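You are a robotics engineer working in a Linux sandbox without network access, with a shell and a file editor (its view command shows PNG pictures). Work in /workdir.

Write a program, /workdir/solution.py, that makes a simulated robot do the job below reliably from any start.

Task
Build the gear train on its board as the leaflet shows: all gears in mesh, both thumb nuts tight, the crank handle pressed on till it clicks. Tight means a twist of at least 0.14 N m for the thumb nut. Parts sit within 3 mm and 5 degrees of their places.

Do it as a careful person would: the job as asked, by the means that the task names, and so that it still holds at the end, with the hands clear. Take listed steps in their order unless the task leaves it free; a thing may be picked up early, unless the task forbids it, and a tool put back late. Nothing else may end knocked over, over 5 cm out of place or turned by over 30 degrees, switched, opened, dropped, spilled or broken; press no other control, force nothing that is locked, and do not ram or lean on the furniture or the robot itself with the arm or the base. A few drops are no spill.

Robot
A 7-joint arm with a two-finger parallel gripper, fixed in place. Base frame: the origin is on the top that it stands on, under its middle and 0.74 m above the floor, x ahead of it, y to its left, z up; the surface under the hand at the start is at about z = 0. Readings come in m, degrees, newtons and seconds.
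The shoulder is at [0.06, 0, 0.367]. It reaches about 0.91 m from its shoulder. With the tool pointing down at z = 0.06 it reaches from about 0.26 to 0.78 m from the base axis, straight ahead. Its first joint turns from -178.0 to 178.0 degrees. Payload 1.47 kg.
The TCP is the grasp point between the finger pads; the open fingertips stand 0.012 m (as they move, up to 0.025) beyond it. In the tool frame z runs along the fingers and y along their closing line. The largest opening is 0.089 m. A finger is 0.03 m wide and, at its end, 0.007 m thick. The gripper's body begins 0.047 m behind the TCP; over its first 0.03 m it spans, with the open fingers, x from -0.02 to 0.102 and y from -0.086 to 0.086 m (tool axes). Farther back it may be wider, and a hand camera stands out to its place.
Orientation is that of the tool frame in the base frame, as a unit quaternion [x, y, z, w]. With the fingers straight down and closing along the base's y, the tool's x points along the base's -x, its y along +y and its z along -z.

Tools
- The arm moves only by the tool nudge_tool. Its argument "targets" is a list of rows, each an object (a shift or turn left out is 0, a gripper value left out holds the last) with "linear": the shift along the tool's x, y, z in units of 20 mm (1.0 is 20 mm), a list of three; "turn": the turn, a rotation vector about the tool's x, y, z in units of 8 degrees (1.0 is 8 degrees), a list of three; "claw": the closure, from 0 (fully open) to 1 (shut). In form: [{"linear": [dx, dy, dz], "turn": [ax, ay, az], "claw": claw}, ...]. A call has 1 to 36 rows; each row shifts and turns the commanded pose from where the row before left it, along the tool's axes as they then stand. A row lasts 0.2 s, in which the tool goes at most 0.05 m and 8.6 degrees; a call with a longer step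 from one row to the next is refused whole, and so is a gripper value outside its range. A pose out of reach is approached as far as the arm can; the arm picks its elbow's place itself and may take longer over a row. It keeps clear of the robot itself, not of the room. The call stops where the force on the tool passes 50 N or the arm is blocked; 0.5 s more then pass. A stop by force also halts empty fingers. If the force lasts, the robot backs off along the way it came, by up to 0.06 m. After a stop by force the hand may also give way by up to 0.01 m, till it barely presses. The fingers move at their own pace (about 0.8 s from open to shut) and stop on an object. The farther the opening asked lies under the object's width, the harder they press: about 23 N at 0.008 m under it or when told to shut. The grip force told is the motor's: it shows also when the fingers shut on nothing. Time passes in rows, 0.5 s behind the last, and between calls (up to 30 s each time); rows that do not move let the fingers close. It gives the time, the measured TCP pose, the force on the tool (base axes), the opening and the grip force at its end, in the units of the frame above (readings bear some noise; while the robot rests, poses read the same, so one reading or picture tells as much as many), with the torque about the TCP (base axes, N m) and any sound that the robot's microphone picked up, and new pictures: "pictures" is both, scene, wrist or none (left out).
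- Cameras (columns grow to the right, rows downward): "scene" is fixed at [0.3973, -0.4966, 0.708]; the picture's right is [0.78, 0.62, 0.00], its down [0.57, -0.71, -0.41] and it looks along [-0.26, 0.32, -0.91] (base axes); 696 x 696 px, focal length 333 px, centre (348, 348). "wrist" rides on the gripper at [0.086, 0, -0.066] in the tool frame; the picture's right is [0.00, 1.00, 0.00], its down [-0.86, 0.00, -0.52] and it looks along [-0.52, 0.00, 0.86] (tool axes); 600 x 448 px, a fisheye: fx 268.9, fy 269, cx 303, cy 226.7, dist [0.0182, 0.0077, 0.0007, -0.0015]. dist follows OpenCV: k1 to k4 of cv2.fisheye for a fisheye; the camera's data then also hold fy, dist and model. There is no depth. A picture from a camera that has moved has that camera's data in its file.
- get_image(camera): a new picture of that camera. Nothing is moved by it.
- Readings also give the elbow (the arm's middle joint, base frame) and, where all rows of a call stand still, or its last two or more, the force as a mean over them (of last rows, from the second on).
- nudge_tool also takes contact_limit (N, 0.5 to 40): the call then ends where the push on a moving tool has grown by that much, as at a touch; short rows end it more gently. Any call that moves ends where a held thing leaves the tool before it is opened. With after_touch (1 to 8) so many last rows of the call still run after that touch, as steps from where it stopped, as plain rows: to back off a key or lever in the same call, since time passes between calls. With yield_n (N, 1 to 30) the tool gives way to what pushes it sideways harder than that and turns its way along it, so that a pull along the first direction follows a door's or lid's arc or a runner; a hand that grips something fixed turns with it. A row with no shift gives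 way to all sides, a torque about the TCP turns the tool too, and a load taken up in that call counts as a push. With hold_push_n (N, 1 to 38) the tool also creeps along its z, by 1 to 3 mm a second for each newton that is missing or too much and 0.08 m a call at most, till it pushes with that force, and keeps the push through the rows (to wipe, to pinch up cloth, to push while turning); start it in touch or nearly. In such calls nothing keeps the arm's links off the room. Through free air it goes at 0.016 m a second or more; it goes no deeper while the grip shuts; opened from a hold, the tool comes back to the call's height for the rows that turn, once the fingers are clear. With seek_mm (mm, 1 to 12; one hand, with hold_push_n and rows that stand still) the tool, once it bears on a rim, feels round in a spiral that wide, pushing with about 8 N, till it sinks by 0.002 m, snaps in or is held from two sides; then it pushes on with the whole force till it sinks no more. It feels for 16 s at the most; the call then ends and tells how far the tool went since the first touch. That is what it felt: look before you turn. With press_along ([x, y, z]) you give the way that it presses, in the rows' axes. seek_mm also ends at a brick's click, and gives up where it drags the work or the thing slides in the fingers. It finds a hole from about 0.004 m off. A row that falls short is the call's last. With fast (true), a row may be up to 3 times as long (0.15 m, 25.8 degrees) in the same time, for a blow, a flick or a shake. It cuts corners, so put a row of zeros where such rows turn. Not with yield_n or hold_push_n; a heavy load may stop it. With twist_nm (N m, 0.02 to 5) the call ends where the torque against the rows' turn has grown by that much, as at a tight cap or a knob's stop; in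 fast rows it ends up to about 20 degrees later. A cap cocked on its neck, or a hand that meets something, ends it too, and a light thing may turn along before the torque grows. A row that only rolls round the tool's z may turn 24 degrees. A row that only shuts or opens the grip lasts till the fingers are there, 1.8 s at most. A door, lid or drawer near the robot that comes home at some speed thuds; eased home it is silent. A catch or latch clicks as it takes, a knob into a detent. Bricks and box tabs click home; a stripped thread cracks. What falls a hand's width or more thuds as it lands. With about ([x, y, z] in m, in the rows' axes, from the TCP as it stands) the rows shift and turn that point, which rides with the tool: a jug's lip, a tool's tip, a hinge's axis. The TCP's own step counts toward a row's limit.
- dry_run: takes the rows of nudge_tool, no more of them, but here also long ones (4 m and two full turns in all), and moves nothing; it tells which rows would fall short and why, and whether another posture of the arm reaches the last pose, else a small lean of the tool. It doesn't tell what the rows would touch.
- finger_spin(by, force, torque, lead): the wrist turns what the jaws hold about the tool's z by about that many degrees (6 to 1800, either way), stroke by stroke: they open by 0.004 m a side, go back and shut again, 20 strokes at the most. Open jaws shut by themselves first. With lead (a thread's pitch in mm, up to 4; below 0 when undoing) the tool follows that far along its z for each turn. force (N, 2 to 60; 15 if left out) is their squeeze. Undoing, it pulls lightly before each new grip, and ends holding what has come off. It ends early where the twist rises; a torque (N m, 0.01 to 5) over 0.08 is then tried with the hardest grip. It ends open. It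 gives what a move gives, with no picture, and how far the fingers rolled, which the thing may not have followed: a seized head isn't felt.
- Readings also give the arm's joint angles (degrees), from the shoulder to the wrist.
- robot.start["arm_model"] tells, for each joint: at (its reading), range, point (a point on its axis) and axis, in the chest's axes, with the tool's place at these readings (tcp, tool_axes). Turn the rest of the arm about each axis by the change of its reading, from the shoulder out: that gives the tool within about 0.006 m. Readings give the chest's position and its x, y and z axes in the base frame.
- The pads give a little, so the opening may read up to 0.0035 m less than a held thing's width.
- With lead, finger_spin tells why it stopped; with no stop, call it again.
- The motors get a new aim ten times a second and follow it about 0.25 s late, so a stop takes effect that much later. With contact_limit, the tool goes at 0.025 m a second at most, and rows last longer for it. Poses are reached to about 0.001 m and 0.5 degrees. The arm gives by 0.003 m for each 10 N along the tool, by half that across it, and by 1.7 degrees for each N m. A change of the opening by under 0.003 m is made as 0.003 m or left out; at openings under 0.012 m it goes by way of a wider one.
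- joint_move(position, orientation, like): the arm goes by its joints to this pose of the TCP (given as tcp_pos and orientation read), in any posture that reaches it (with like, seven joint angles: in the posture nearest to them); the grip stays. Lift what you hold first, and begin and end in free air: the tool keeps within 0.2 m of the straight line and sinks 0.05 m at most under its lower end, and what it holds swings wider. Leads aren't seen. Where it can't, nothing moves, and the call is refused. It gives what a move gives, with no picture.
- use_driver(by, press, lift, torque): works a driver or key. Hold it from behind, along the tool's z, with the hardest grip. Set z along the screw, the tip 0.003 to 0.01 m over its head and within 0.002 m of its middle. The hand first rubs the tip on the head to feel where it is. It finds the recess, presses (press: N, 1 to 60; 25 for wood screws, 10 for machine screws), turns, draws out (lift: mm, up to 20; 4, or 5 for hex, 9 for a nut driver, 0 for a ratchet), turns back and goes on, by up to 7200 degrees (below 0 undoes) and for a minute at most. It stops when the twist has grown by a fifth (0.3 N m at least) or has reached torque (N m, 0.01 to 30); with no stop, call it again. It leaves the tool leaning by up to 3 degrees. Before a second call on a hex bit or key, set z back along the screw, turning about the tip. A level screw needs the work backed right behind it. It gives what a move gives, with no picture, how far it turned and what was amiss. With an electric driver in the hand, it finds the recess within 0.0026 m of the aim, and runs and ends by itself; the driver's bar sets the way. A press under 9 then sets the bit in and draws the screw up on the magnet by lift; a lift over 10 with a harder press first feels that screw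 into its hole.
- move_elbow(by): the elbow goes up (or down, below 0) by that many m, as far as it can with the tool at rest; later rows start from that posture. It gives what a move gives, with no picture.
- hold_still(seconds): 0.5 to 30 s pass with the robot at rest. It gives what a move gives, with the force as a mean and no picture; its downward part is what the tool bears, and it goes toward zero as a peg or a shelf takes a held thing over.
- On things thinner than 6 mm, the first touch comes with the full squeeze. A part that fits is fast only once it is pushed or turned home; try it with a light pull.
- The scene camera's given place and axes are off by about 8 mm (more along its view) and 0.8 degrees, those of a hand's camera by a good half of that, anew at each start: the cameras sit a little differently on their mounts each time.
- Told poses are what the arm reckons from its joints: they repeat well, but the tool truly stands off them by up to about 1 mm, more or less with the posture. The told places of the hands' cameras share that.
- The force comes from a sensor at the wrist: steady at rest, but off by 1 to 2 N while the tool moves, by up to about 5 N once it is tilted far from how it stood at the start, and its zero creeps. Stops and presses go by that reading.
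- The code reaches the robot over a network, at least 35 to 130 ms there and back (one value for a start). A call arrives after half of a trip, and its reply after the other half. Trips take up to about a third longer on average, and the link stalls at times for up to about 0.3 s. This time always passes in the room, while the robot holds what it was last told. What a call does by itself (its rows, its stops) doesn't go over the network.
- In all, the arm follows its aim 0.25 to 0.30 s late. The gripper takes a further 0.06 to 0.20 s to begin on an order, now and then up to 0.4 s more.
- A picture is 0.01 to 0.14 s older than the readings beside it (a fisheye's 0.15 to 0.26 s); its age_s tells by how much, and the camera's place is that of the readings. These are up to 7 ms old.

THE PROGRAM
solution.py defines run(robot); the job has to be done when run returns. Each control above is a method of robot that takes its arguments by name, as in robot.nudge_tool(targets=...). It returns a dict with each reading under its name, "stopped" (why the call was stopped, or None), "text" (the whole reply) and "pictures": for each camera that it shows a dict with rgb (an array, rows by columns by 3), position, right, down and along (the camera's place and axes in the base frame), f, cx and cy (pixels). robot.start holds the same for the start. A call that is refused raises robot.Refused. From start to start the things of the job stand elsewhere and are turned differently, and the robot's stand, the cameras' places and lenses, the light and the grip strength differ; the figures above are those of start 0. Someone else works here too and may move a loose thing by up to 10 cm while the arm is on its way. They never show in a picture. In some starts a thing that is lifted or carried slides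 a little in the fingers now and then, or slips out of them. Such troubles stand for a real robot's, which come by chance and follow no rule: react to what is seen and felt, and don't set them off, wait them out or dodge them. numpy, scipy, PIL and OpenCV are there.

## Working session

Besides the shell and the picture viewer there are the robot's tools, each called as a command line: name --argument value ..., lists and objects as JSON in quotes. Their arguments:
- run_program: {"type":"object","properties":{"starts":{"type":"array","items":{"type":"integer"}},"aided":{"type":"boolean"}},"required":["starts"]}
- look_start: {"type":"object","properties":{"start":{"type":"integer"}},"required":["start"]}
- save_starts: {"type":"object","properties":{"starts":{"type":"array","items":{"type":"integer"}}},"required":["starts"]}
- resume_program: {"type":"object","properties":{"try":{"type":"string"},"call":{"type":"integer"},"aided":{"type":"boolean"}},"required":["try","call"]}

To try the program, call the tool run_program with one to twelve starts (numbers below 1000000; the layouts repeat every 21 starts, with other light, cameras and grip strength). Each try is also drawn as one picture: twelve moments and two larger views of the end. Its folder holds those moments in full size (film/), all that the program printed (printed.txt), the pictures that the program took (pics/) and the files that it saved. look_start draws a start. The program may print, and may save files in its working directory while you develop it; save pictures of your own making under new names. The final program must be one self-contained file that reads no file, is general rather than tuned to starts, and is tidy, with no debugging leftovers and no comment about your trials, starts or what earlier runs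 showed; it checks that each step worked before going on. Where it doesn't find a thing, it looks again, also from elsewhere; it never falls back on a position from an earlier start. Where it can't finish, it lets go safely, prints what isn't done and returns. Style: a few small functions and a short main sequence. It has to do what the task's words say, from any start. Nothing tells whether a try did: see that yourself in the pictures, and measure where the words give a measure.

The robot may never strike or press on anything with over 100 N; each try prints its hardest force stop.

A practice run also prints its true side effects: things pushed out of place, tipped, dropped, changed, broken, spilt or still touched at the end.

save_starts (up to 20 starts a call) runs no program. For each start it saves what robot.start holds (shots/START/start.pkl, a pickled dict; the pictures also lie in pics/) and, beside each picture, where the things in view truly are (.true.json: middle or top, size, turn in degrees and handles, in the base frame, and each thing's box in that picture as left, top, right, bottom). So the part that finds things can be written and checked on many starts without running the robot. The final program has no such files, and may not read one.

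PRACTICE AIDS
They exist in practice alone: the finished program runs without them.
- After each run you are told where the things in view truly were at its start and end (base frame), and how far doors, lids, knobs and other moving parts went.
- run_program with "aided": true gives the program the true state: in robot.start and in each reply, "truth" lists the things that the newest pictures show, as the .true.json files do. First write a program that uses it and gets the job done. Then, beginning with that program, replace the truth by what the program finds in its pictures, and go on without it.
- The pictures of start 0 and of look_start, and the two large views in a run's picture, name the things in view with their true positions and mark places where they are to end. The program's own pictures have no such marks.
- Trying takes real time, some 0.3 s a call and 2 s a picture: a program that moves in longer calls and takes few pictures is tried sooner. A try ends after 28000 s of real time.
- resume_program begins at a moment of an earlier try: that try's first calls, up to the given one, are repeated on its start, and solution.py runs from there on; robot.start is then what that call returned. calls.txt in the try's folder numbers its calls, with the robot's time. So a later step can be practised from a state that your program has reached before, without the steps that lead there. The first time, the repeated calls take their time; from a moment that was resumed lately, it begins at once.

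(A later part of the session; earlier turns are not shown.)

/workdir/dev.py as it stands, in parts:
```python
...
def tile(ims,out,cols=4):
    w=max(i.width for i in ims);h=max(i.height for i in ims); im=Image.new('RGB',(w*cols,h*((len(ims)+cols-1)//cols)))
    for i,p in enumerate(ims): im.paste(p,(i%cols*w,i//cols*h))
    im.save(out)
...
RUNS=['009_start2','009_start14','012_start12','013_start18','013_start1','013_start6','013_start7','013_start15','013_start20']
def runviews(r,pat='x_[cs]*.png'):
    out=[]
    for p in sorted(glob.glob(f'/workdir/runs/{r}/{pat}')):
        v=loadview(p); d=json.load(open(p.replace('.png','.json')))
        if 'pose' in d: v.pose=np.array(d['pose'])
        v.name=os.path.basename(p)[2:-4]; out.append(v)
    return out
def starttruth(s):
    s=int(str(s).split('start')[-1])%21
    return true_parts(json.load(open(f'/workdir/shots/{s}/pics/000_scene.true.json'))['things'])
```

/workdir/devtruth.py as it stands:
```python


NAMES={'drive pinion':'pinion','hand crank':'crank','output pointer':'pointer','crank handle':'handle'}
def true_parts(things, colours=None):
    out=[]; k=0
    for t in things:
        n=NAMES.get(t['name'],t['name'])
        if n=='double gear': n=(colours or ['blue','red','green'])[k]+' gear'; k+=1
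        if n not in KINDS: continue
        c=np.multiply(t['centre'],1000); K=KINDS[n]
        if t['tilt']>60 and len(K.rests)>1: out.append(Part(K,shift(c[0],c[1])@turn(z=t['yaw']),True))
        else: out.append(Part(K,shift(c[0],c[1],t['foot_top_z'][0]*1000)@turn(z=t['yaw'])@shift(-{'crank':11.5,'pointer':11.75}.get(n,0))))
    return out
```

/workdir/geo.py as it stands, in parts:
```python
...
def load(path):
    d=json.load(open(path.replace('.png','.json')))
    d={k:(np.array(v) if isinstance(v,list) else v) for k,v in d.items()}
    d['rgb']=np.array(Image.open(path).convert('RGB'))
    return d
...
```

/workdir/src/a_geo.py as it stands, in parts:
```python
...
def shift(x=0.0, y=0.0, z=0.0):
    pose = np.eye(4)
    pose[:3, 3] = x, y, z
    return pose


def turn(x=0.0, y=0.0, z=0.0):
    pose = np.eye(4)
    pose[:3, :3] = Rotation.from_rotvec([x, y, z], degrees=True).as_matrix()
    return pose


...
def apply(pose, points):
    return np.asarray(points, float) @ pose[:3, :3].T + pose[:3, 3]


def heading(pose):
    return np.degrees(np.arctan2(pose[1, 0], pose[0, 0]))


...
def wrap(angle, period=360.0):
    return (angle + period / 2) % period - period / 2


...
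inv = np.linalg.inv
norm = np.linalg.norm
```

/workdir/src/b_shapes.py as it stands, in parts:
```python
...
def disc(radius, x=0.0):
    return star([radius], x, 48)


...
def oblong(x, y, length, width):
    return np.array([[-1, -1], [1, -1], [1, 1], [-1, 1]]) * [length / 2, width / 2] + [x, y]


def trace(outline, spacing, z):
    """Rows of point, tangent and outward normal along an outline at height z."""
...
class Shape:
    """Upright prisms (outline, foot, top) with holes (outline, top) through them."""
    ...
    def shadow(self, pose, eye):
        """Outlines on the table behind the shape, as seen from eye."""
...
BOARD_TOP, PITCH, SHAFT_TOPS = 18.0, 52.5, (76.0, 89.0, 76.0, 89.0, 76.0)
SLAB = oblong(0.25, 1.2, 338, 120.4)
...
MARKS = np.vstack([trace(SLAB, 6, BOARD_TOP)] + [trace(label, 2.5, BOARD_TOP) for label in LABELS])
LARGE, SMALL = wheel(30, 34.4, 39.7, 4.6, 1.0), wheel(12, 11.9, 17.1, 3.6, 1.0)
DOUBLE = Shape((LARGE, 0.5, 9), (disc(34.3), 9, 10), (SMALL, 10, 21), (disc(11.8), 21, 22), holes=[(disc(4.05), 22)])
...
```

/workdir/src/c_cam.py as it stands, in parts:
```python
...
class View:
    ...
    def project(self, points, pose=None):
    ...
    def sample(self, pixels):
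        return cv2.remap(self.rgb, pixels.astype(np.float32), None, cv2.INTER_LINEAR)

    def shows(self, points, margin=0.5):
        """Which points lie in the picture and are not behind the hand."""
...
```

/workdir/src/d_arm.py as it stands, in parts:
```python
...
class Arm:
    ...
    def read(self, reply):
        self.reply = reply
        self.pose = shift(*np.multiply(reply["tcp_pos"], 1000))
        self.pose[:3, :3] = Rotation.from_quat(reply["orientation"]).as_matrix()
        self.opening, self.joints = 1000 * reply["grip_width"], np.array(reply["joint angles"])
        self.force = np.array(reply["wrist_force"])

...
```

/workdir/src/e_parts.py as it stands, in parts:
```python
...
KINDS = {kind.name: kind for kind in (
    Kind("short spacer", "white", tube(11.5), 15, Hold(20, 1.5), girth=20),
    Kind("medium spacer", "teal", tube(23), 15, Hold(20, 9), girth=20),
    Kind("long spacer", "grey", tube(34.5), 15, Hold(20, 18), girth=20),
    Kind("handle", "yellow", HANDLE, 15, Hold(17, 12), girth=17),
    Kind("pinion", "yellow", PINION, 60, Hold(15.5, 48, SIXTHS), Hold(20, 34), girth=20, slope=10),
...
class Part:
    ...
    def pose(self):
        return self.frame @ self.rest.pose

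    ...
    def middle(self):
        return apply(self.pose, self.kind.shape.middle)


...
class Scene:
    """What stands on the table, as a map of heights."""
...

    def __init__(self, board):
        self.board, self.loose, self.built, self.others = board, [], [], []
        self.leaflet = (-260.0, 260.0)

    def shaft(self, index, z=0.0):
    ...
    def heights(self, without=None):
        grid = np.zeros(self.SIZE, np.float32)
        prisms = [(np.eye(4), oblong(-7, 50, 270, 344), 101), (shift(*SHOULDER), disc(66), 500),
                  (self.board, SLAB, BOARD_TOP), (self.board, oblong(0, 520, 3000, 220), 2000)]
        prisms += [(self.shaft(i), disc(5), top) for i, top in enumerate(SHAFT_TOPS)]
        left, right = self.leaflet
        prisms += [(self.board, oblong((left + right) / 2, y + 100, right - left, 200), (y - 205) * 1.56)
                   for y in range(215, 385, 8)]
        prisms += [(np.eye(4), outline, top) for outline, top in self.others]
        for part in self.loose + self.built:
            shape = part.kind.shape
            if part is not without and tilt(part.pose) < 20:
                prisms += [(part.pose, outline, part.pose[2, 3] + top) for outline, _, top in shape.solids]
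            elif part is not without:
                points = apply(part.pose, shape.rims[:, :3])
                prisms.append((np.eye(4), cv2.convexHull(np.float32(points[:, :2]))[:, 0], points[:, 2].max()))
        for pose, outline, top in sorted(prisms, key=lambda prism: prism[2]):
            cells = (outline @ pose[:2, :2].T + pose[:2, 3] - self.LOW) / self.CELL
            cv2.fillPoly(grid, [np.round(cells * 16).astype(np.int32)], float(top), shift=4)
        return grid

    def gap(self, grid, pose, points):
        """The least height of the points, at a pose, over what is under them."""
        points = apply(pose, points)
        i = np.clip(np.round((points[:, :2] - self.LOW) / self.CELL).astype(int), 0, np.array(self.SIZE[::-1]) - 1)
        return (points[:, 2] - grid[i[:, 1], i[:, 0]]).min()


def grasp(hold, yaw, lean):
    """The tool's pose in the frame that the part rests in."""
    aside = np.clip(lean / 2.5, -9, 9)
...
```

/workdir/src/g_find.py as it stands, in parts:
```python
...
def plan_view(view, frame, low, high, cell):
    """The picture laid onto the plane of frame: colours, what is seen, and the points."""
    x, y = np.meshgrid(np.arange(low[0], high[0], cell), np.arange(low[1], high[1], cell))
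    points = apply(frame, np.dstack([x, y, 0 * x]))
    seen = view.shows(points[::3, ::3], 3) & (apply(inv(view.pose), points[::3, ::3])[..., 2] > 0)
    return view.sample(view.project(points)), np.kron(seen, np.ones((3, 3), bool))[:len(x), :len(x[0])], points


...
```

View /workdir/v/b.png

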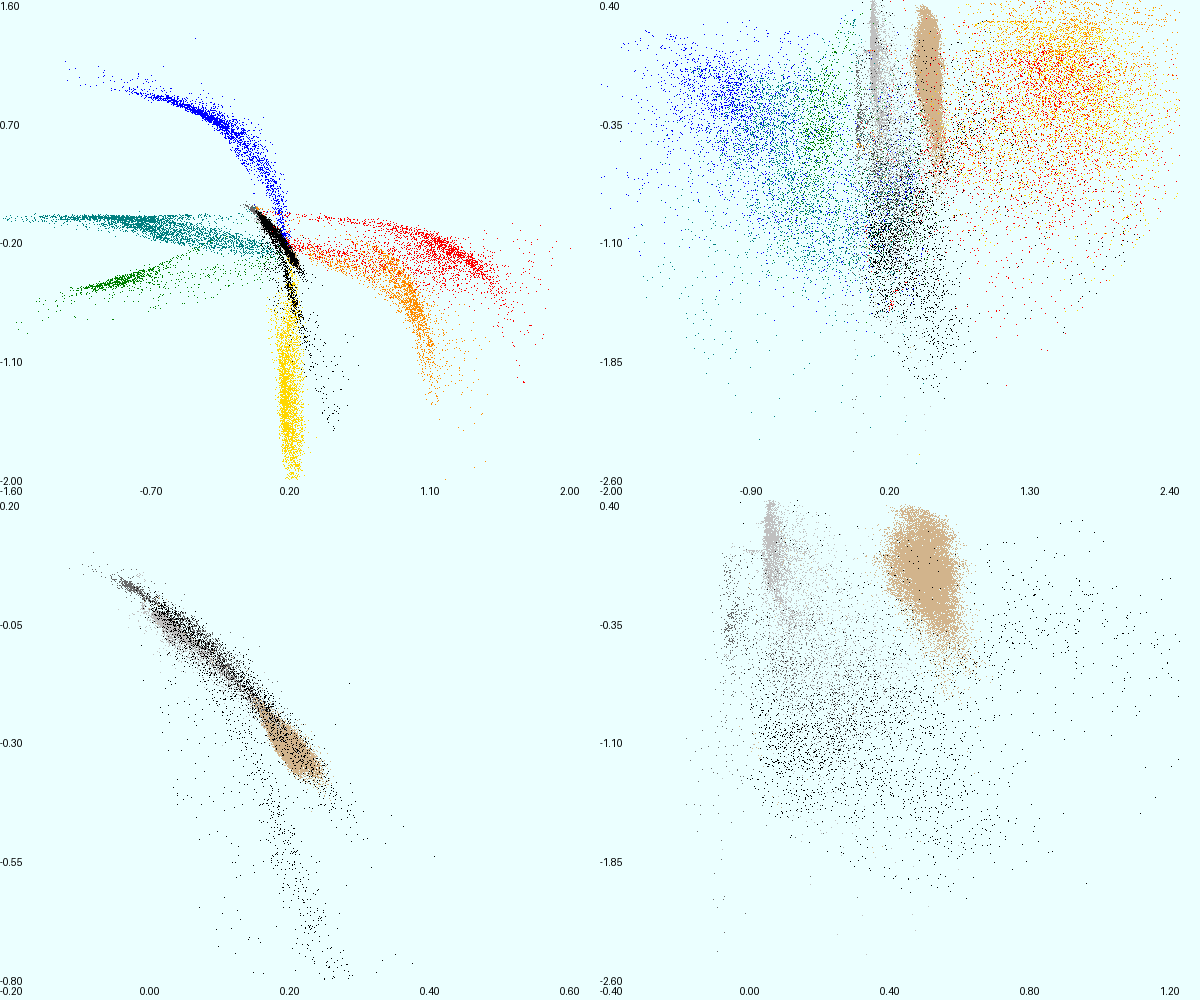

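```bash
cd /workdir; python - <<'EOF'
s=open('src/e_parts.py').read()
s=s.replace('''        self.board, self.loose, self.built, self.others = board, [], [], []
        self.leaflet = (-260.0, 260.0)
''','''        self.board, self.wood, self.loose, self.built = board, wood, [], []
        self.bare = np.zeros(self.SIZE, bool)
''').replace("def __init__(self, board):","def __init__(self, board, wood=None):")
s=s.replace('''        left, right = self.leaflet
        prisms += [(self.board, oblong((left + right) / 2, y + 100, right - left, 200), (y - 205) * 1.56)
                   for y in range(215, 385, 8)]
        prisms += [(np.eye(4), outline, top) for outline, top in self.others]
''','''        prisms += [(self.board, oblong(0, y + 100, 430, 200), (y - 207) * 1.56) for y in range(217, 385, 8)]
''')
s=s.replace('''        points = apply(pose, points)
        i = np.clip(np.round((points[:, :2] - self.LOW) / self.CELL).astype(int), 0, np.array(self.SIZE[::-1]) - 1)
        return (points[:, 2] - grid[i[:, 1], i[:, 0]]).min()
''','''        points = apply(pose, points)
        return (points[:, 2] - grid[self.cells(points)]).min()

    def cells(self, points):
        i = np.clip(np.round((points[:, :2] - self.LOW) / self.CELL).astype(int), 0, np.array(self.SIZE[::-1]) - 1)
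        return i[:, 1], i[:, 0]
''')
open('src/e_parts.py','w').write(s)
EOF
cat > src/h_detect.py <<'EOF'
# ---------------------------------------------------------------- finding the parts

# Colours as log(red / green), log(blue / green) and log brightness, all less those of the table's wood.
TINTS = {"yellow": (0, -1.0, -0.1), "orange": (0.75, -0.3, 0.1), "red": (0.9, 0, -0.25), "blue": (-0.4, 1.0, -0.25),
         "teal": (-0.8, 0.2, -0.5), "green": (-0.95, -0.2, -0.35),
         "white": (-0.16, 0.25, 0.1), "grey": (-0.14, 0.23, -0.5), "black": (-0.06, 0.1, -0.95)}
FAMILIES = {("wood",): (0, 0), ("white", "grey", "black"): (-0.13, 0.2), ("yellow",): (0, -0.7),
            ("red", "orange"): (0.6, -0.1), ("blue",): (-0.3, 0.8), ("teal", "green"): (-0.6, 0.03)}


def tint(colours):
    red, green, blue = np.moveaxis(np.log(colours + 8), -1, 0)
    return np.stack([red - green, blue - green, np.maximum(np.maximum(red, green), blue)], -1)


def wood_tint(board, views):
    ring = apply(board, trace(oblong(0, 0, 400, 180), 4, 0)[:, :3])
    return np.median(np.vstack([tint(v.sample(v.project(ring)[None]))[0][v.shows(ring)] for v in views]), axis=0)


class Plan:
    """A picture laid onto the table, with each cell put into a family of colours."""
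    CELL, REACH = 1.25, 260

    def __init__(self, scene, view):
        self.eye, self.low = view.pose[:3, 3], view.pose[:2, 3] + 100 * view.pose[:2, 2] - self.REACH
        colours, self.seen, self.points = plan_view(view, np.eye(4), self.low, self.low + 2 * self.REACH, self.CELL)
        self.tints = tint(colours) - np.float32(scene.wood)
        self.family = np.argmin([norm(self.tints[..., :2] - np.float32(hue), axis=-1) for hue in FAMILIES.values()], 0)
        wood = np.float32(self.seen & (self.family == 0))
        self.tints[..., 2] -= cv2.blur(self.tints[..., 2] * wood, (51, 51)) / (cv2.blur(wood, (51, 51)) + 1e-3)
        self.family[(self.family == 0) & (self.tints[..., 2] < -0.7)] = 1
        self.seen &= norm(self.points[..., :2] - self.eye[:2], axis=-1) < 1.4 * self.eye[2]

    def mask(self, shape, pose, grow=0):
        """The cells that a shape hides."""
        mask = np.zeros(self.seen.shape, np.uint8)
        for outline in shape.shadow(pose, self.eye):
            cv2.fillConvexPoly(mask, np.int32((outline - self.low) / self.CELL * 16), 1, shift=4)
        return cv2.dilate(mask, np.ones((2 * grow + 1,) * 2)) > 0

    def share(self, part, colour):
        """How much of the part's silhouette has a colour, and how much of it is in view."""
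        mask = self.mask(part.kind.shape, part.pose)
        family = [colour in names for names in FAMILIES].index(True)
        return (self.family[mask & self.seen] == family).sum() / (mask.sum() + 1), self.seen[mask].sum() / (mask.sum() + 1)

    def blobs(self, family, known):
        """Outlines of the patches of a family of colours."""
        mask = cv2.morphologyEx(np.uint8(known & (self.family == family)), cv2.MORPH_CLOSE, np.ones((3, 3)))
        mask = cv2.morphologyEx(mask, cv2.MORPH_OPEN, np.ones((3, 3)))
        outlines = cv2.findContours(mask, cv2.RETR_CCOMP, cv2.CHAIN_APPROX_NONE)[0]
        return [o for o in outlines if -12000 < cv2.contourArea(o, True) * self.CELL ** 2 < -150]

    def match(self, outline, known, part):
        """Slides a part to where its silhouette best covers a patch, and scores the overlap."""
        corner = outline.mean((0, 1)).round() - 80
        centre = self.low + (corner + 80) * self.CELL
        for _ in range(2):
            outlines = part.kind.shape.shadow(part.pose, self.eye)
            points = np.vstack(outlines)
            off = centre - (points.min(0) + points.max(0)) / 2
            part.frame = shift(*off * (1 - part.middle[2] / self.eye[2])) @ part.frame
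        blob, stencil = np.zeros((160, 160), np.float32), np.zeros((132, 132), np.float32)
        cv2.fillPoly(blob, [np.int32(outline - corner)], 1)
        for points in outlines:
            cv2.fillConvexPoly(stencil, np.int32(((points + off - self.low) / self.CELL - corner - 14) * 16), 1, shift=4)
        window = cv2.warpAffine(known, np.c_[np.eye(2), -corner], (160, 160))
        both, shown = (cv2.matchTemplate(image, stencil, cv2.TM_CCORR) for image in (blob * window, window))
        overlap = both / ((blob * window).sum() + (shown + stencil.sum()) / 2 - both + 1)
        y, x = np.unravel_index(overlap.argmax(), overlap.shape)
        part.frame = shift(*np.array([x - 14, y - 14]) * self.CELL * (1 - part.middle[2] / self.eye[2])) @ part.frame
        part.score = overlap.max()
        return part


def identify(scene, plan, known, outline, colours):
    """The part that best explains a patch."""
    blob = cv2.fillPoly(np.zeros(known.shape, np.uint8), [outline], 1)
    tints, area = plan.tints[blob > 0], blob.sum() * plan.CELL ** 2
    seen = np.r_[np.median(tints[:, :2], axis=0), np.percentile(tints[:, 2], 65)]
    spot = plan.points[blob > 0].mean(0)
    if (abs(apply(inv(scene.board), spot)[:2]) < SLAB.max(0)).all():
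        spot[2] = BOARD_TOP
    elif np.mean(plan.family[(cv2.dilate(blob, np.ones((13, 13))) > blob) & (known > 0)] == 0) < 0.4:
        return None
    parts = []
    for kind in KINDS.values():
        miss = norm((seen - TINTS[kind.colour]) * [1, 1, 1 if "grey" in colours else 0.3])
        for lying, rest in enumerate(kind.rests if kind.colour in colours else ()):
            part = Part(kind, shift(*spot), lying)
            if 0.35 < area / plan.mask(kind.shape, part.pose).sum() / plan.CELL ** 2 < 2:
                for yaw in range(0, rest.period, 15 if rest.period > 60 else 60):
                    parts.append(plan.match(outline, known, Part(kind, shift(*spot) @ turn(z=yaw), lying)))
                    parts[-1].score -= 0.4 * max(miss - 0.15, 0) + 0.04 * (lying and kind.name != "handle")
                    parts[-1].seen = seen  # DEV
    return max(parts, key=lambda part: part.score, default=None)


def detect(scene, plan):
    """The loose parts that a picture shows."""
    known = plan.seen.copy()
    for part in scene.built:
        known &= ~plan.mask(part.kind.shape, part.pose, 3)
    parts = []
    for family, colours in list(enumerate(FAMILIES))[1:]:
        here = np.float32(known & ~plan.mask(BOARD, scene.board, 2) if "grey" in colours else known)
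        parts += [identify(scene, plan, here, outline, colours) for outline in plan.blobs(family, here > 0)]
    return [part for part in parts if part and part.score > 0.5]


def observe(scene, view):
    """Brings the list of loose parts up to date with a picture."""
    plan = Plan(scene, view)
    scene.bare[scene.cells(plan.points[plan.seen & (plan.family == 0)])] = True
    found = detect(scene, plan)
    for part in found:
        part.score -= norm(part.middle - plan.eye) / 2000
    parts = found + [part for part in scene.loose if plan.share(part, "wood")[0] < 0.5]
    scene.loose = []
    for part in sorted(parts, key=lambda part: -part.score):
        if all(norm(part.middle - other.middle) > 20 for other in scene.loose):
            scene.loose.append(part)
    return found


EOF
python - <<'EOF'
s=open('/workdir/src/b_shapes.py').read()
s=s.replace("LARGE, SMALL =","BOARD = Shape((SLAB, 0, BOARD_TOP), *[(disc(4, (i - 2) * PITCH), BOARD_TOP, top) for i, top in enumerate(SHAFT_TOPS)])\nLARGE, SMALL =")
open('/workdir/src/b_shapes.py','w').write(s.rstrip('\n')+'\n\n\n')
EOF
cat > tdet.py <<'EOF'
exec(open('dev.py').read())
stats=collections.defaultdict(list)
for r in (sys.argv[1:] or RUNS):
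    vs=runviews(r); truth=starttruth(r); board=np.load(f'runs/{r}/board.npy')
    scene=Scene(board,wood_tint(board,vs[:6])); t=time.time()
    for v in vs:
        for p in observe(scene,v):
            p.view=v.name
            q=min(truth,key=lambda q:norm(q.middle-p.middle))
            if norm(q.middle-p.middle)<15: stats[q.kind.name].append([q.kind is p.kind and q.lying==p.lying,p.score,norm(q.middle-p.middle),*p.seen])
    print(r,'%.2f s/view'%((time.time()-t)/len(vs)),len(scene.loose),'min score %.2f'%min(max([p.score for p in scene.loose if norm(q.middle-p.middle)<15],default=0) for q in truth))
    for q in truth:
        p=min(scene.loose,key=lambda p:norm(q.middle-p.middle)); d=norm(q.middle-p.middle)
        dy=wrap(heading(p.frame)-heading(q.frame),180 if q.lying else q.rest.period)
        if d>4 or p.kind is not q.kind or p.lying!=q.lying or (q.rest.period>60 and abs(dy)>15): print('   BAD',q.kind.name,q.middle,'->',p.kind.name,p.lying,'d %.1f dyaw %.0f score %.2f'%(d,dy,p.score),p.view)
    for p in scene.loose:
        if min(norm(q.middle-p.middle) for q in truth)>15: print('   EXTRA',p.kind.name,p.lying,apply(inv(board),p.middle),'%.2f'%p.score,p.view,p.seen)
for k,v in stats.items():
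    v=np.array(v,float); print(k.ljust(14),len(v),'ok %.2f'%v[:,0].mean(),'score',np.percentile(v[:,1],[10,50,90]),'d',np.percentile(v[:,2],[50,90]),'tint',np.median(v[:,3:],0),np.std(v[:,3:],0))
EOF
python tdet.py 2>&1 | cut -c1-170
```

```text
009_start2 0.65 s/view 24 min score 0.00
   BAD thumb nut [ 558. -587.    7.] -> handle 1 d 170.1 dyaw -10 score 0.75 s6
   EXTRA handle 1 [-128.77  105.51    8.5 ] 0.54 cal0 [ 0.01 -1.07 -0.26]
   EXTRA crank 0 [-221.68  -73.36   10.5 ] 0.52 cal5 [0.8  0.13 0.16]
   EXTRA medium spacer 1 [-355.53   16.36   10.  ] 0.46 s4 [-0.98 -0.2  -0.06]
   EXTRA short spacer 1 [-598.69 -257.27   10.  ] 0.46 s2 [-0.15  0.23  0.08]
   EXTRA crank 0 [-223.82  -48.08   10.5 ] 0.40 cal0 [0.7  0.17 0.05]
   EXTRA bridge bar 0 [-201.55 -251.21    4.8 ] 0.38 cal1 [-0.11  0.18 -0.06]
   EXTRA blue gear 0 [711.31  36.24  11.  ] 0.37 s8 [-0.5   1.08 -0.17]
   EXTRA pinion 0 [593.84  53.27  29.  ] 0.35 s8 [ 0.   -1.05  0.1 ]
   EXTRA bridge bar 0 [-144.79  228.43    4.8 ] 0.34 cal1 [-0.15  0.23  0.04]
009_start14 0.54 s/view 25 min score 0.42
   BAD thumb nut [ 274. -684.    7.] -> thumb nut 1 d 7.9 dyaw 1 score 0.62 s8
   EXTRA handle 1 [-97.02 156.17   8.5 ] 0.65 cal4 [-0.   -0.87 -0.05]
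   EXTRA short spacer 0 [154.37 108.72   5.75] 0.52 cal2 [-0.16  0.26  0.2 ]
   EXTRA bridge bar 0 [-102.87 -174.38    4.8 ] 0.49 cal2 [-0.13  0.21 -0.02]
   EXTRA medium spacer 1 [-430.45  -25.57   10.  ] 0.44 s3 [-0.86 -0.11 -0.11]
   EXTRA crank 0 [-243.49  108.07   10.5 ] 0.43 cal4 [ 0.76 -0.42  0.29]
   EXTRA blue gear 0 [708.46  36.23  11.  ] 0.38 s8 [-0.54  1.12 -0.07]
   EXTRA pinion 0 [593.26  51.87  29.  ] 0.36 s8 [-0.01 -1.08  0.08]
   EXTRA long spacer 1 [ -31.88 -196.21   10.  ] 0.33 cal4 [-0.1   0.22 -0.64]
   EXTRA short spacer 0 [736.26 -46.07   5.75] 0.33 s8 [-0.13  0.22  0.08]
012_start12 0.48 s/view 29 min score 0.45
   BAD short spacer [ 272.   -453.      5.75] -> short spacer 1 d 4.6 dyaw 4 score 0.69 s5
   BAD thumb nut [ 199. -466.    7.] -> thumb nut 1 d 7.0 dyaw -21 score 0.45 s5
   EXTRA long spacer 1 [-237.95  244.15   10.  ] 0.53 s9 [-0.14  0.2  -0.42]
   EXTRA handle 1 [ 118.26 -145.65    8.5 ] 0.52 s5 [ 0.05 -1.07 -0.51]
   EXTRA bridge bar 0 [120.09 227.7    4.8 ] 0.51 cal4 [-0.15  0.23  0.28]
   EXTRA blue gear 0 [707.58  47.95  11.  ] 0.51 s7 [-0.4   1.02 -0.31]
   EXTRA bridge bar 0 [-190.15  231.51    4.8 ] 0.49 s1 [-0.14  0.23  0.1 ]
   EXTRA crank 0 [-259.25  122.56   10.5 ] 0.48 cal4 [ 0.6  -0.1   0.33]
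   EXTRA handle 1 [594.02  62.09   8.5 ] 0.44 s8 [ 0.09 -1.07  0.26]
   EXTRA bridge bar 0 [-120.38 -239.33    4.8 ] 0.42 s4 [-0.11  0.17 -0.01]
   EXTRA bridge bar 0 [-608.68 -115.87    4.8 ] 0.39 s1 [-0.16  0.23 -0.03]
   EXTRA pointer 0 [688.08  22.41   4.8 ] 0.38 s6 [-0.26  0.9  -0.25]
   EXTRA bridge bar 0 [-222.17  351.84    4.8 ] 0.37 s9 [-0.14  0.19  0.06]
   EXTRA long spacer 1 [742.08 -41.02  10.  ] 0.35 s7 [-0.13  0.21  0.09]
   EXTRA bridge bar 0 [-175.55 -167.2     4.8 ] 0.34 cal3 [-0.09  0.18 -0.13]
013_start18 0.49 s/view 22 min score 0.39
   BAD short spacer [ 422.   -261.      5.75] -> short spacer 1 d 4.5 dyaw -1 score 0.68 cal3
   EXTRA pinion 1 [597.39  47.64  13.2 ] 0.51 s7 [ 0.02 -0.94  0.14]
   EXTRA crank 0 [-245.54  -43.5    10.5 ] 0.50 cal3 [ 0.98 -0.03  0.06]
   EXTRA bridge bar 0 [-606.21  283.75    4.8 ] 0.40 s11 [-0.19  0.26  0.18]
   EXTRA bridge bar 0 [379.42 442.35   4.8 ] 0.40 s7 [-0.12  0.2   0.16]
   EXTRA bridge bar 0 [125.58 193.57   4.8 ] 0.39 cal4 [-0.14  0.23  0.25]
   EXTRA bridge bar 0 [203.93 296.23   4.8 ] 0.35 s7 [-0.15  0.19  0.21]
013_start1 0.73 s/view 24 min score 0.50
   BAD handle [563.  -62.    8.5] -> handle 0 d 5.5 dyaw 41 score 0.72 cal3
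   EXTRA bridge bar 0 [-81.97 233.26   4.8 ] 0.54 cal2 [-0.15  0.25  0.22]
   EXTRA short spacer 1 [221.92 160.84  10.  ] 0.49 cal4 [-0.15  0.24  0.1 ]
   EXTRA pinion 1 [586.81  65.35  13.2 ] 0.46 s7 [-0.   -1.18  0.2 ]
   EXTRA crank 0 [-146.64  151.58   10.5 ] 0.44 s10 [ 1.23 -0.24  0.15]
   EXTRA short spacer 0 [117.13 227.24   5.75] 0.37 cal0 [-0.16  0.24  0.25]
   EXTRA bridge bar 0 [-127.71 -190.2     4.8 ] 0.37 cal4 [-0.12  0.19  0.04]
   EXTRA crank 0 [-274.4    50.44   10.5 ] 0.35 cal1 [ 0.75 -0.46  0.33]
   EXTRA bridge bar 0 [-31.03 250.68   4.8 ] 0.31 cal0 [-0.16  0.25  0.2 ]
013_start6 0.74 s/view 29 min score 0.41
   BAD handle [ 285.  -383.     8.5] -> handle 0 d 6.9 dyaw 68 score 0.75 cal0
   EXTRA bridge bar 0 [-606.98  -41.07    4.8 ] 0.65 s1 [-0.18  0.26  0.19]
   EXTRA bridge bar 0 [ -99.04 -180.05    4.8 ] 0.55 cal2 [-0.12  0.17 -0.07]
   EXTRA pointer 0 [-416.42  181.54    4.8 ] 0.54 s1 [-0.45  0.97  0.05]
   EXTRA bridge bar 0 [155.4  234.53   4.8 ] 0.48 cal4 [-0.15  0.23  0.29]
   EXTRA crank 0 [-160.24  119.53   10.5 ] 0.45 cal4 [ 0.78 -0.44  0.28]
   EXTRA short spacer 0 [159.89  91.16   5.75] 0.44 s4 [-0.15  0.23  0.37]
   EXTRA crank 0 [-243.2   -87.57   10.5 ] 0.44 s2 [ 1.32 -0.46  0.28]
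   EXTRA bridge bar 0 [-170.73  232.79    4.8 ] 0.40 s2 [-0.14  0.23  0.15]
   EXTRA blue gear 0 [711.3   32.34  11.  ] 0.39 s5 [-0.48  1.02 -0.16]
   EXTRA pinion 0 [600.08  58.44  29.  ] 0.38 s5 [ 0.01 -0.83  0.02]
   EXTRA bridge bar 0 [ -65.48 -212.86    4.8 ] 0.36 s3 [-0.11  0.16 -0.2 ]
   EXTRA bridge bar 0 [-135.67 -161.29    4.8 ] 0.34 cal3 [-0.12  0.18  0.03]
   EXTRA short spacer 0 [ -47.81 -238.17    5.75] 0.32 cal1 [-0.1   0.17 -0.03]
013_start7 0.55 s/view 25 min score 0.00
   BAD short spacer [260.   -42.     5.75] -> thumb nut 0 d 94.9 dyaw -7 score 0.38 s4
   BAD thumb nut [ 264. -165.    7.] -> long spacer 0 d 12.5 dyaw 14 score 0.67 s5
   EXTRA short spacer 0 [   9.21 -164.97    5.75] 0.70 cal2 [-0.18  0.26  0.13]
   EXTRA crank 0 [-224.14  -86.91   10.5 ] 0.61 cal2 [0.87 0.09 0.13]
   EXTRA short spacer 0 [-240.42  -63.27    5.75] 0.60 s2 [0.03 0.29 0.35]
   EXTRA bridge bar 0 [150.7  231.59   4.8 ] 0.52 cal4 [-0.15  0.23  0.18]
   EXTRA bridge bar 0 [ 360.57 -199.23    4.8 ] 0.49 s5 [-0.09  0.15 -0.06]
   EXTRA bridge bar 0 [358.33 441.87   4.8 ] 0.44 s8 [-0.12  0.2   0.13]
   EXTRA long spacer 1 [ 154.85 -189.74   10.  ] 0.43 s3 [-0.09  0.19 -0.67]
   EXTRA pinion 0 [596.82  53.24  29.  ] 0.41 s6 [ 0.01 -0.86 -0.08]
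   EXTRA crank 0 [-229.29  146.42   10.5 ] 0.39 cal3 [ 0.59 -0.22  0.25]
   EXTRA pinion 1 [583.06  45.72  13.2 ] 0.35 s9 [ 0.06 -0.74 -0.02]
013_start15 0.59 s/view 28 min score 0.00
   BAD blue gear [340. 334.  11.] -> crank 0 d 146.7 dyaw 10 score 0.49 s3
   BAD green gear [142. 332.  11.] -> green gear 0 d 5.3 dyaw 23 score 0.58 s4
   BAD short spacer [ 546.   -373.      5.75] -> short spacer 1 d 5.4 dyaw -4 score 0.68 s6
   EXTRA pointer 0 [685.11  42.75   4.8 ] 0.57 s10 [-0.32  0.94 -0.11]
   EXTRA bridge bar 0 [201.16 289.98   4.8 ] 0.57 s8 [-0.14  0.17 -0.03]
   EXTRA bridge bar 0 [-611.31   31.48    4.8 ] 0.51 s2 [-0.19  0.27  0.2 ]
   EXTRA crank 0 [-297.49   23.13   10.5 ] 0.49 s3 [0.91 0.1  0.06]
   EXTRA pinion 1 [595.45  47.35  13.2 ] 0.48 s11 [ 0.02 -1.17  0.25]
   EXTRA short spacer 0 [746.52 -37.99   5.75] 0.48 s9 [-0.05  0.17 -0.  ]
   EXTRA medium spacer 1 [-447.04  -90.98   10.  ] 0.44 s2 [-0.64 -0.04  0.09]
   EXTRA crank 0 [-258.58    1.38   10.5 ] 0.43 cal4 [0.93 0.04 0.04]
   EXTRA bridge bar 0 [ -34.89 -195.6     4.8 ] 0.41 s5 [-0.1   0.18  0.07]
   EXTRA crank 0 [-21.58 125.79  10.5 ] 0.40 s7 [0.53 0.   0.37]
   EXTRA long spacer 0 [188.89 107.19  17.25] 0.39 cal5 [-0.16  0.25  0.24]
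   EXTRA bridge bar 0 [-153.96 -176.19    4.8 ] 0.34 s4 [-0.11  0.18 -0.04]
   EXTRA bridge bar 0 [ -53.45 -172.86    4.8 ] 0.34 cal2 [-0.12  0.19 -0.04]
013_start20 0.70 s/view 28 min score 0.41
   BAD thumb nut [447.  -3.   7.] -> short spacer 0 d 4.0 dyaw -5 score 0.50 s7
   EXTRA medium spacer 1 [609.94 -43.38  10.  ] 0.67 s7 [-0.9   0.21 -0.28]
   EXTRA blue gear 0 [697.36  61.37  11.  ] 0.54 s12 [-0.51  1.08  0.05]
   EXTRA crank 0 [-264.16  -31.38   10.5 ] 0.53 s4 [0.81 0.12 0.17]
   EXTRA pointer 0 [-309.44  224.41    4.8 ] 0.52 s3 [-0.71  1.14  0.15]
   EXTRA bridge bar 0 [-116.19  228.38    4.8 ] 0.52 cal2 [-0.15  0.22  0.14]
   EXTRA pinion 0 [581.93  41.62  29.  ] 0.52 s7 [ 0.02 -1.14  0.03]
   EXTRA pinion 1 [600.54  57.71  13.2 ] 0.51 s12 [-0.   -0.97  0.2 ]
   EXTRA short spacer 1 [-211.37  105.29   10.  ] 0.48 cal3 [-0.06  0.25  0.47]
   EXTRA bridge bar 0 [-168.47  291.51    4.8 ] 0.40 s1 [-0.15  0.2   0.04]
   EXTRA green gear 0 [627.09 -29.21  11.  ] 0.38 s12 [-1.13  0.26 -0.11]
   EXTRA thumb nut 0 [-304.37 -275.07    7.  ] 0.33 s5 [-0.09  0.17 -1.13]
   EXTRA pointer 0 [-354.88  235.22    4.8 ] 0.33 s0 [-0.69  1.13  0.08]
medium spacer  98 ok 0.98 score [0.5  0.59 0.65] d [1.72 3.36] tint [-0.87  0.23 -0.21] [0.13 0.03 0.14]
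long spacer    44 ok 0.73 score [0.47 0.64 0.69] d [1.93 8.83] tint [-0.13  0.23 -0.24] [0.03 0.04 0.18]
bridge bar     57 ok 1.00 score [0.48 0.56 0.66] d [1.64 3.42] tint [-0.16  0.25  0.26] [0.01 0.01 0.05]
pinion         52 ok 1.00 score [0.63 0.7  0.74] d [1.27 3.01] tint [ 0.01 -1.11 -0.07] [0.02 0.11 0.09]
handle         52 ok 0.85 score [0.49 0.68 0.74] d [1.73 5.32] tint [-0.02 -0.97  0.18] [0.02 0.12 0.11]
thumb nut      51 ok 0.59 score [0.35 0.45 0.68] d [ 2.8  11.57] tint [-0.08  0.13 -0.83] [0.03 0.03 0.31]
short spacer   75 ok 0.75 score [0.62 0.69 0.76] d [1.87 5.29] tint [-0.15  0.22  0.13] [0.01 0.01 0.04]
crank          28 ok 1.00 score [0.61 0.72 0.78] d [1.43 2.52] tint [ 0.82 -0.02 -0.03] [0.08 0.05 0.08]
red gear       30 ok 1.00 score [0.46 0.67 0.73] d [2.12 3.48] tint [1.02 0.01 0.07] [0.15 0.09 0.06]
output gear    45 ok 1.00 score [0.49 0.69 0.76] d [1.66 3.2 ] tint [ 0.75 -0.33  0.31] [0.07 0.17 0.06]
green gear     23 ok 1.00 score [0.56 0.69 0.75] d [2.82 4.3 ] tint [-1.05 -0.2  -0.13] [0.11 0.04 0.07]
blue gear      20 ok 1.00 score [0.58 0.69 0.73] d [2.2  3.93] tint [-0.55  1.07 -0.08] [0.12 0.08 0.07]
pointer        37 ok 1.00 score [0.46 0.66 0.72] d [1.17 2.75] tint [-0.35  0.93 -0.12] [0.05 0.07 0.11]
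```

```bash
cd /workdir; cat > t.py <<'EOF'
exec(open('dev.py').read())
PAL=np.array([[200,160,110],[128,128,128],[255,255,0],[255,0,0],[0,0,255],[0,200,100]],np.uint8)
ims=[]
for r in ['009_start2','009_start14','012_start12','013_start7','013_start20','013_start15']:
    vs=runviews(r); truth=starttruth(r); board=np.load(f'runs/{r}/board.npy'); scene=Scene(board,wood_tint(board,vs[:6]))
    for q in truth:
        if q.kind.name in('thumb nut','long spacer') or (r=='013_start7' and q.kind.name=='short spacer') or (r=='013_start15' and q.kind.name=='blue gear'):
            v=min([v for v in vs if v.shows(q.middle[None])[0]],key=lambda v:norm(v.pose[:3,3]-q.middle))
            pl=Plan(scene,v); col,_,_=plan_view(v,np.eye(4),pl.low,pl.low+520,1.25)
            c=np.round((q.middle[:2]-pl.low)/1.25).astype(int)
            f=PAL[pl.family]*np.where(pl.seen,1,.4)[...,None]
            a,b=[Image.fromarray(np.uint8(x)).crop((c[0]-32,c[1]-32,c[0]+32,c[1]+32)).resize((128,128),Image.NEAREST) for x in (col,f)]
            im=Image.new('RGB',(260,130)); im.paste(a,(0,0)); im.paste(b,(128,0)); ImageDraw.Draw(im).text((2,2),f'{r[4:]} {v.name} d{norm(v.pose[:3,3]-q.middle):.0f}',fill='white'); ims.append(im)
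tile(ims,'v/a.png',4)
EOF
python t.py
```

```text
(no output)
```

View /workdir/v/a.png

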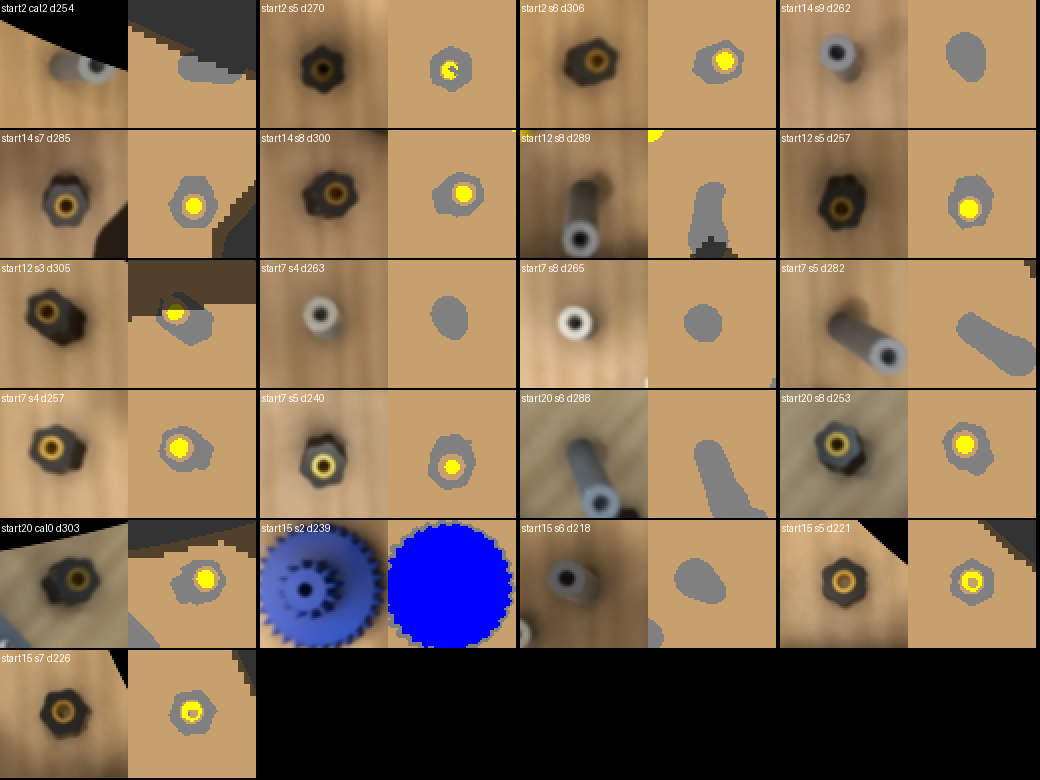

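```bash
cd /workdir; python - <<'EOF'
s=open('src/h_detect.py').read()
a=s.index('    def share('); b=s.index('    def match(')
s=s[:a]+'''    def share(self, part, colour):
        """How much of a part's place is seen to have a colour."""
        shape = part.kind.shape
        rays = apply(part.pose, shape.middle + 0.8 * (shape.rims[:, :3] - shape.middle)) - self.eye
        cells = (self.eye[:2] - rays[:, :2] * self.eye[2] / rays[:, 2:].clip(max=-1) - self.low) / self.CELL
        family = np.float32(self.seen & (self.family == [colour in names for names in FAMILIES].index(True)))
        return cv2.remap(family, np.float32(cells)[None], None, cv2.INTER_NEAREST).mean()

    def blobs(self, family, known):
        """Outlines of the patches of a family of colours."""
        mask = cv2.morphologyEx(np.uint8(known & (self.family == family)), cv2.MORPH_CLOSE, np.ones((3, 3)))
        outlines = cv2.findContours(mask, cv2.RETR_CCOMP, cv2.CHAIN_APPROX_NONE)[0]
        cv2.fillPoly(mask, [o for o in outlines if 0 < cv2.contourArea(o, True) * self.CELL ** 2 < 450], 1)
        mask = cv2.morphologyEx(mask, cv2.MORPH_OPEN, np.ones((3, 3)))
        outlines = cv2.findContours(mask, cv2.RETR_CCOMP, cv2.CHAIN_APPROX_NONE)[0]
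        return [o for o in outlines if -12000 < cv2.contourArea(o, True) * self.CELL ** 2 < -150]

'''+s[b:]
s=s.replace('''    spot = plan.points[blob > 0].mean(0)
''','''    spot = plan.points[blob > 0].mean(0)
    rim, ring = (cv2.dilate(blob, np.ones((size, size))) > blob for size in (5, 13))
''').replace("elif np.mean(plan.family[(cv2.dilate(blob, np.ones((13, 13))) > blob) & (known > 0)] == 0) < 0.4:","elif (ring * known * (plan.family == 0)).sum() < 0.55 * (ring * known).sum():")
s=s.replace("0.04 * (lying and kind.name != \"handle\")","0.06 * (lying != (kind.name == \"handle\")) + 0.7 * (1 - known[rim].mean())")
s=s.replace('''    known = plan.seen.copy()
''','''    known = plan.seen & ~plan.mask(PLATE, np.eye(4), 2) & ~plan.mask(LEAFLET, scene.board)
''')
s=s.replace('''plan.share(part, "wood")[0] < 0.5''','''plan.share(part, "wood") < 0.6''')
s=s.replace('''self.eye[:2], axis=-1) < 1.4 * self.eye[2]
''','''self.eye[:2], axis=-1) < 1.4 * self.eye[2]
        self.seen[[0, -1]] = self.seen[:, [0, -1]] = False
''')
s=s.replace('''"yellow": (0, -1.0, -0.1), "orange": (0.75, -0.3, 0.1), "red": (0.9, 0, -0.25), "blue": (-0.4, 1.0, -0.25),
         "teal": (-0.8, 0.2, -0.5), "green": (-0.95, -0.2, -0.35),
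         "white": (-0.16, 0.25, 0.1), "grey": (-0.14, 0.23, -0.5), "black": (-0.06, 0.1, -0.95)}''','''"yellow": (0, -1.05, 0.05), "orange": (0.75, -0.33, 0.3), "red": (0.92, 0, 0), "blue": (-0.45, 1.0, -0.1),
         "teal": (-0.87, 0.23, -0.2), "green": (-1.05, -0.2, -0.13),
         "white": (-0.15, 0.23, 0.18), "grey": (-0.13, 0.23, -0.25), "black": (-0.08, 0.13, -0.75)}''')
open('src/h_detect.py','w').write(s)
s=open('src/b_shapes.py').read()
s=s.replace("LARGE, SMALL =","""PLATE = Shape((oblong(-7, 50, 270, 344), 70, 101), (disc(66, 60), 101, 400))
LEAFLET = Shape(*[(oblong(0, y + 6, 430, 12), (y - 217) * 1.56, (y - 205) * 1.56) for y in range(217, 385, 12)])
LARGE, SMALL =""",1)
open('src/b_shapes.py','w').write(s)
EOF
sed -i "s/if min(norm(q.middle-p.middle) for q in truth)>15: print/if min(norm(q.middle-p.middle) for q in truth)>15 and p.score>0.4: print/" tdet.py
python - <<'EOF'
import time
t=time.time(); exec(open('/workdir/dev.py').read()); print('load',time.time()-t)
EOF
python tdet.py 2>&1 | cut -c1-150
```

```text
load 0.454174280166626
009_start2 0.64 s/view 23 min score 0.56
   BAD thumb nut [ 558. -587.    7.] -> thumb nut 1 d 7.1 dyaw -10 score 0.58 s6
   EXTRA crank 0 [-232.55   77.78   10.5 ] 0.42 cal0 [ 0.74 -0.36  0.34]
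   EXTRA crank 0 [-224.99  -46.25   10.5 ] 0.40 cal0 [0.7  0.17 0.05]
009_start14 0.63 s/view 21 min score 0.49
   EXTRA short spacer 0 [153.48 112.04   5.75] 0.48 s9 [-0.17  0.27  0.23]
   EXTRA handle 1 [-97.02 156.17   8.5 ] 0.40 cal4 [-0.   -0.87 -0.05]
012_start12 0.55 s/view 17 min score 0.48
   BAD thumb nut [ 199. -466.    7.] -> thumb nut 1 d 7.0 dyaw -21 score 0.66 s5
013_start18 0.52 s/view 20 min score 0.62
   EXTRA handle 1 [143.4  103.48   8.5 ] 0.49 s7 [ 0.05 -1.15 -0.09]
   EXTRA pinion 1 [603.55  55.48  13.2 ] 0.47 s7 [ 0.02 -0.94  0.14]
013_start1 0.64 s/view 18 min score 0.61
   EXTRA short spacer 0 [226.77 162.85   5.75] 0.41 cal4 [-0.15  0.25  0.1 ]
013_start6 0.69 s/view 18 min score 0.59
013_start7 0.52 s/view 18 min score 0.49
   EXTRA short spacer 0 [   9.21 -164.97    5.75] 0.55 cal2 [-0.18  0.26  0.13]
013_start15 0.52 s/view 18 min score 0.00
   BAD green gear [142. 332.  11.] -> red gear 0 d 189.6 dyaw 23 score 0.78 s4
   EXTRA long spacer 0 [188.89 107.19  17.25] 0.48 cal5 [-0.16  0.25  0.24]
   EXTRA short spacer 0 [746.52 -36.76   5.75] 0.44 s9 [-0.05  0.17 -0.  ]
013_start20 0.57 s/view 24 min score 0.57
   EXTRA short spacer 0 [-214.62  104.38    5.75] 0.51 cal3 [-0.06  0.25  0.47]
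   EXTRA crank 0 [-270.98  -26.17   10.5 ] 0.50 cal4 [0.83 0.11 0.19]
   EXTRA medium spacer 1 [609.94 -43.38  10.  ] 0.45 s7 [-0.9   0.21 -0.28]
   EXTRA pinion 1 [179.25 143.43  13.2 ] 0.42 cal5 [ 0.03 -1.29 -0.15]
   EXTRA pinion 1 [601.37  56.87  13.2 ] 0.42 s12 [-0.   -0.97  0.2 ]
medium spacer  100 ok 0.93 score [0.49 0.61 0.67] d [1.74 3.99] tint [-0.86  0.23 -0.19] [0.14 0.02 0.14]
long spacer    41 ok 0.78 score [0.42 0.69 0.75] d [1.65 5.17] tint [-0.13  0.23 -0.24] [0.03 0.04 0.17]
bridge bar     53 ok 1.00 score [0.46 0.57 0.67] d [1.59 2.96] tint [-0.16  0.25  0.26] [0.01 0.01 0.05]
pinion         51 ok 1.00 score [0.58 0.68 0.74] d [1.3  3.03] tint [ 0.01 -1.11 -0.07] [0.02 0.11 0.09]
handle         49 ok 0.98 score [0.46 0.67 0.74] d [1.42 2.46] tint [-0.02 -0.97  0.18] [0.02 0.11 0.1 ]
thumb nut      51 ok 0.80 score [0.43 0.63 0.69] d [1.44 7.35] tint [-0.06  0.1  -0.75] [0.02 0.04 0.23]
short spacer   73 ok 0.96 score [0.58 0.69 0.76] d [1.43 2.98] tint [-0.15  0.23  0.13] [0.01 0.01 0.04]
crank          28 ok 1.00 score [0.53 0.72 0.78] d [1.43 2.52] tint [ 0.82 -0.02 -0.03] [0.08 0.05 0.08]
red gear       27 ok 1.00 score [0.49 0.67 0.73] d [2.06 3.29] tint [1.01 0.01 0.07] [0.16 0.09 0.05]
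output gear    40 ok 1.00 score [0.5  0.7  0.76] d [1.58 3.17] tint [ 0.74 -0.33  0.3 ] [0.08 0.17 0.06]
green gear     18 ok 1.00 score [0.53 0.69 0.75] d [2.53 3.99] tint [-1.02 -0.2  -0.13] [0.12 0.04 0.07]
blue gear      18 ok 1.00 score [0.63 0.7  0.73] d [2.2  3.95] tint [-0.54  1.05 -0.08] [0.11 0.07 0.07]
pointer        32 ok 1.00 score [0.58 0.67 0.72] d [1.02 2.47] tint [-0.34  0.93 -0.12] [0.04 0.07 0.09]
```

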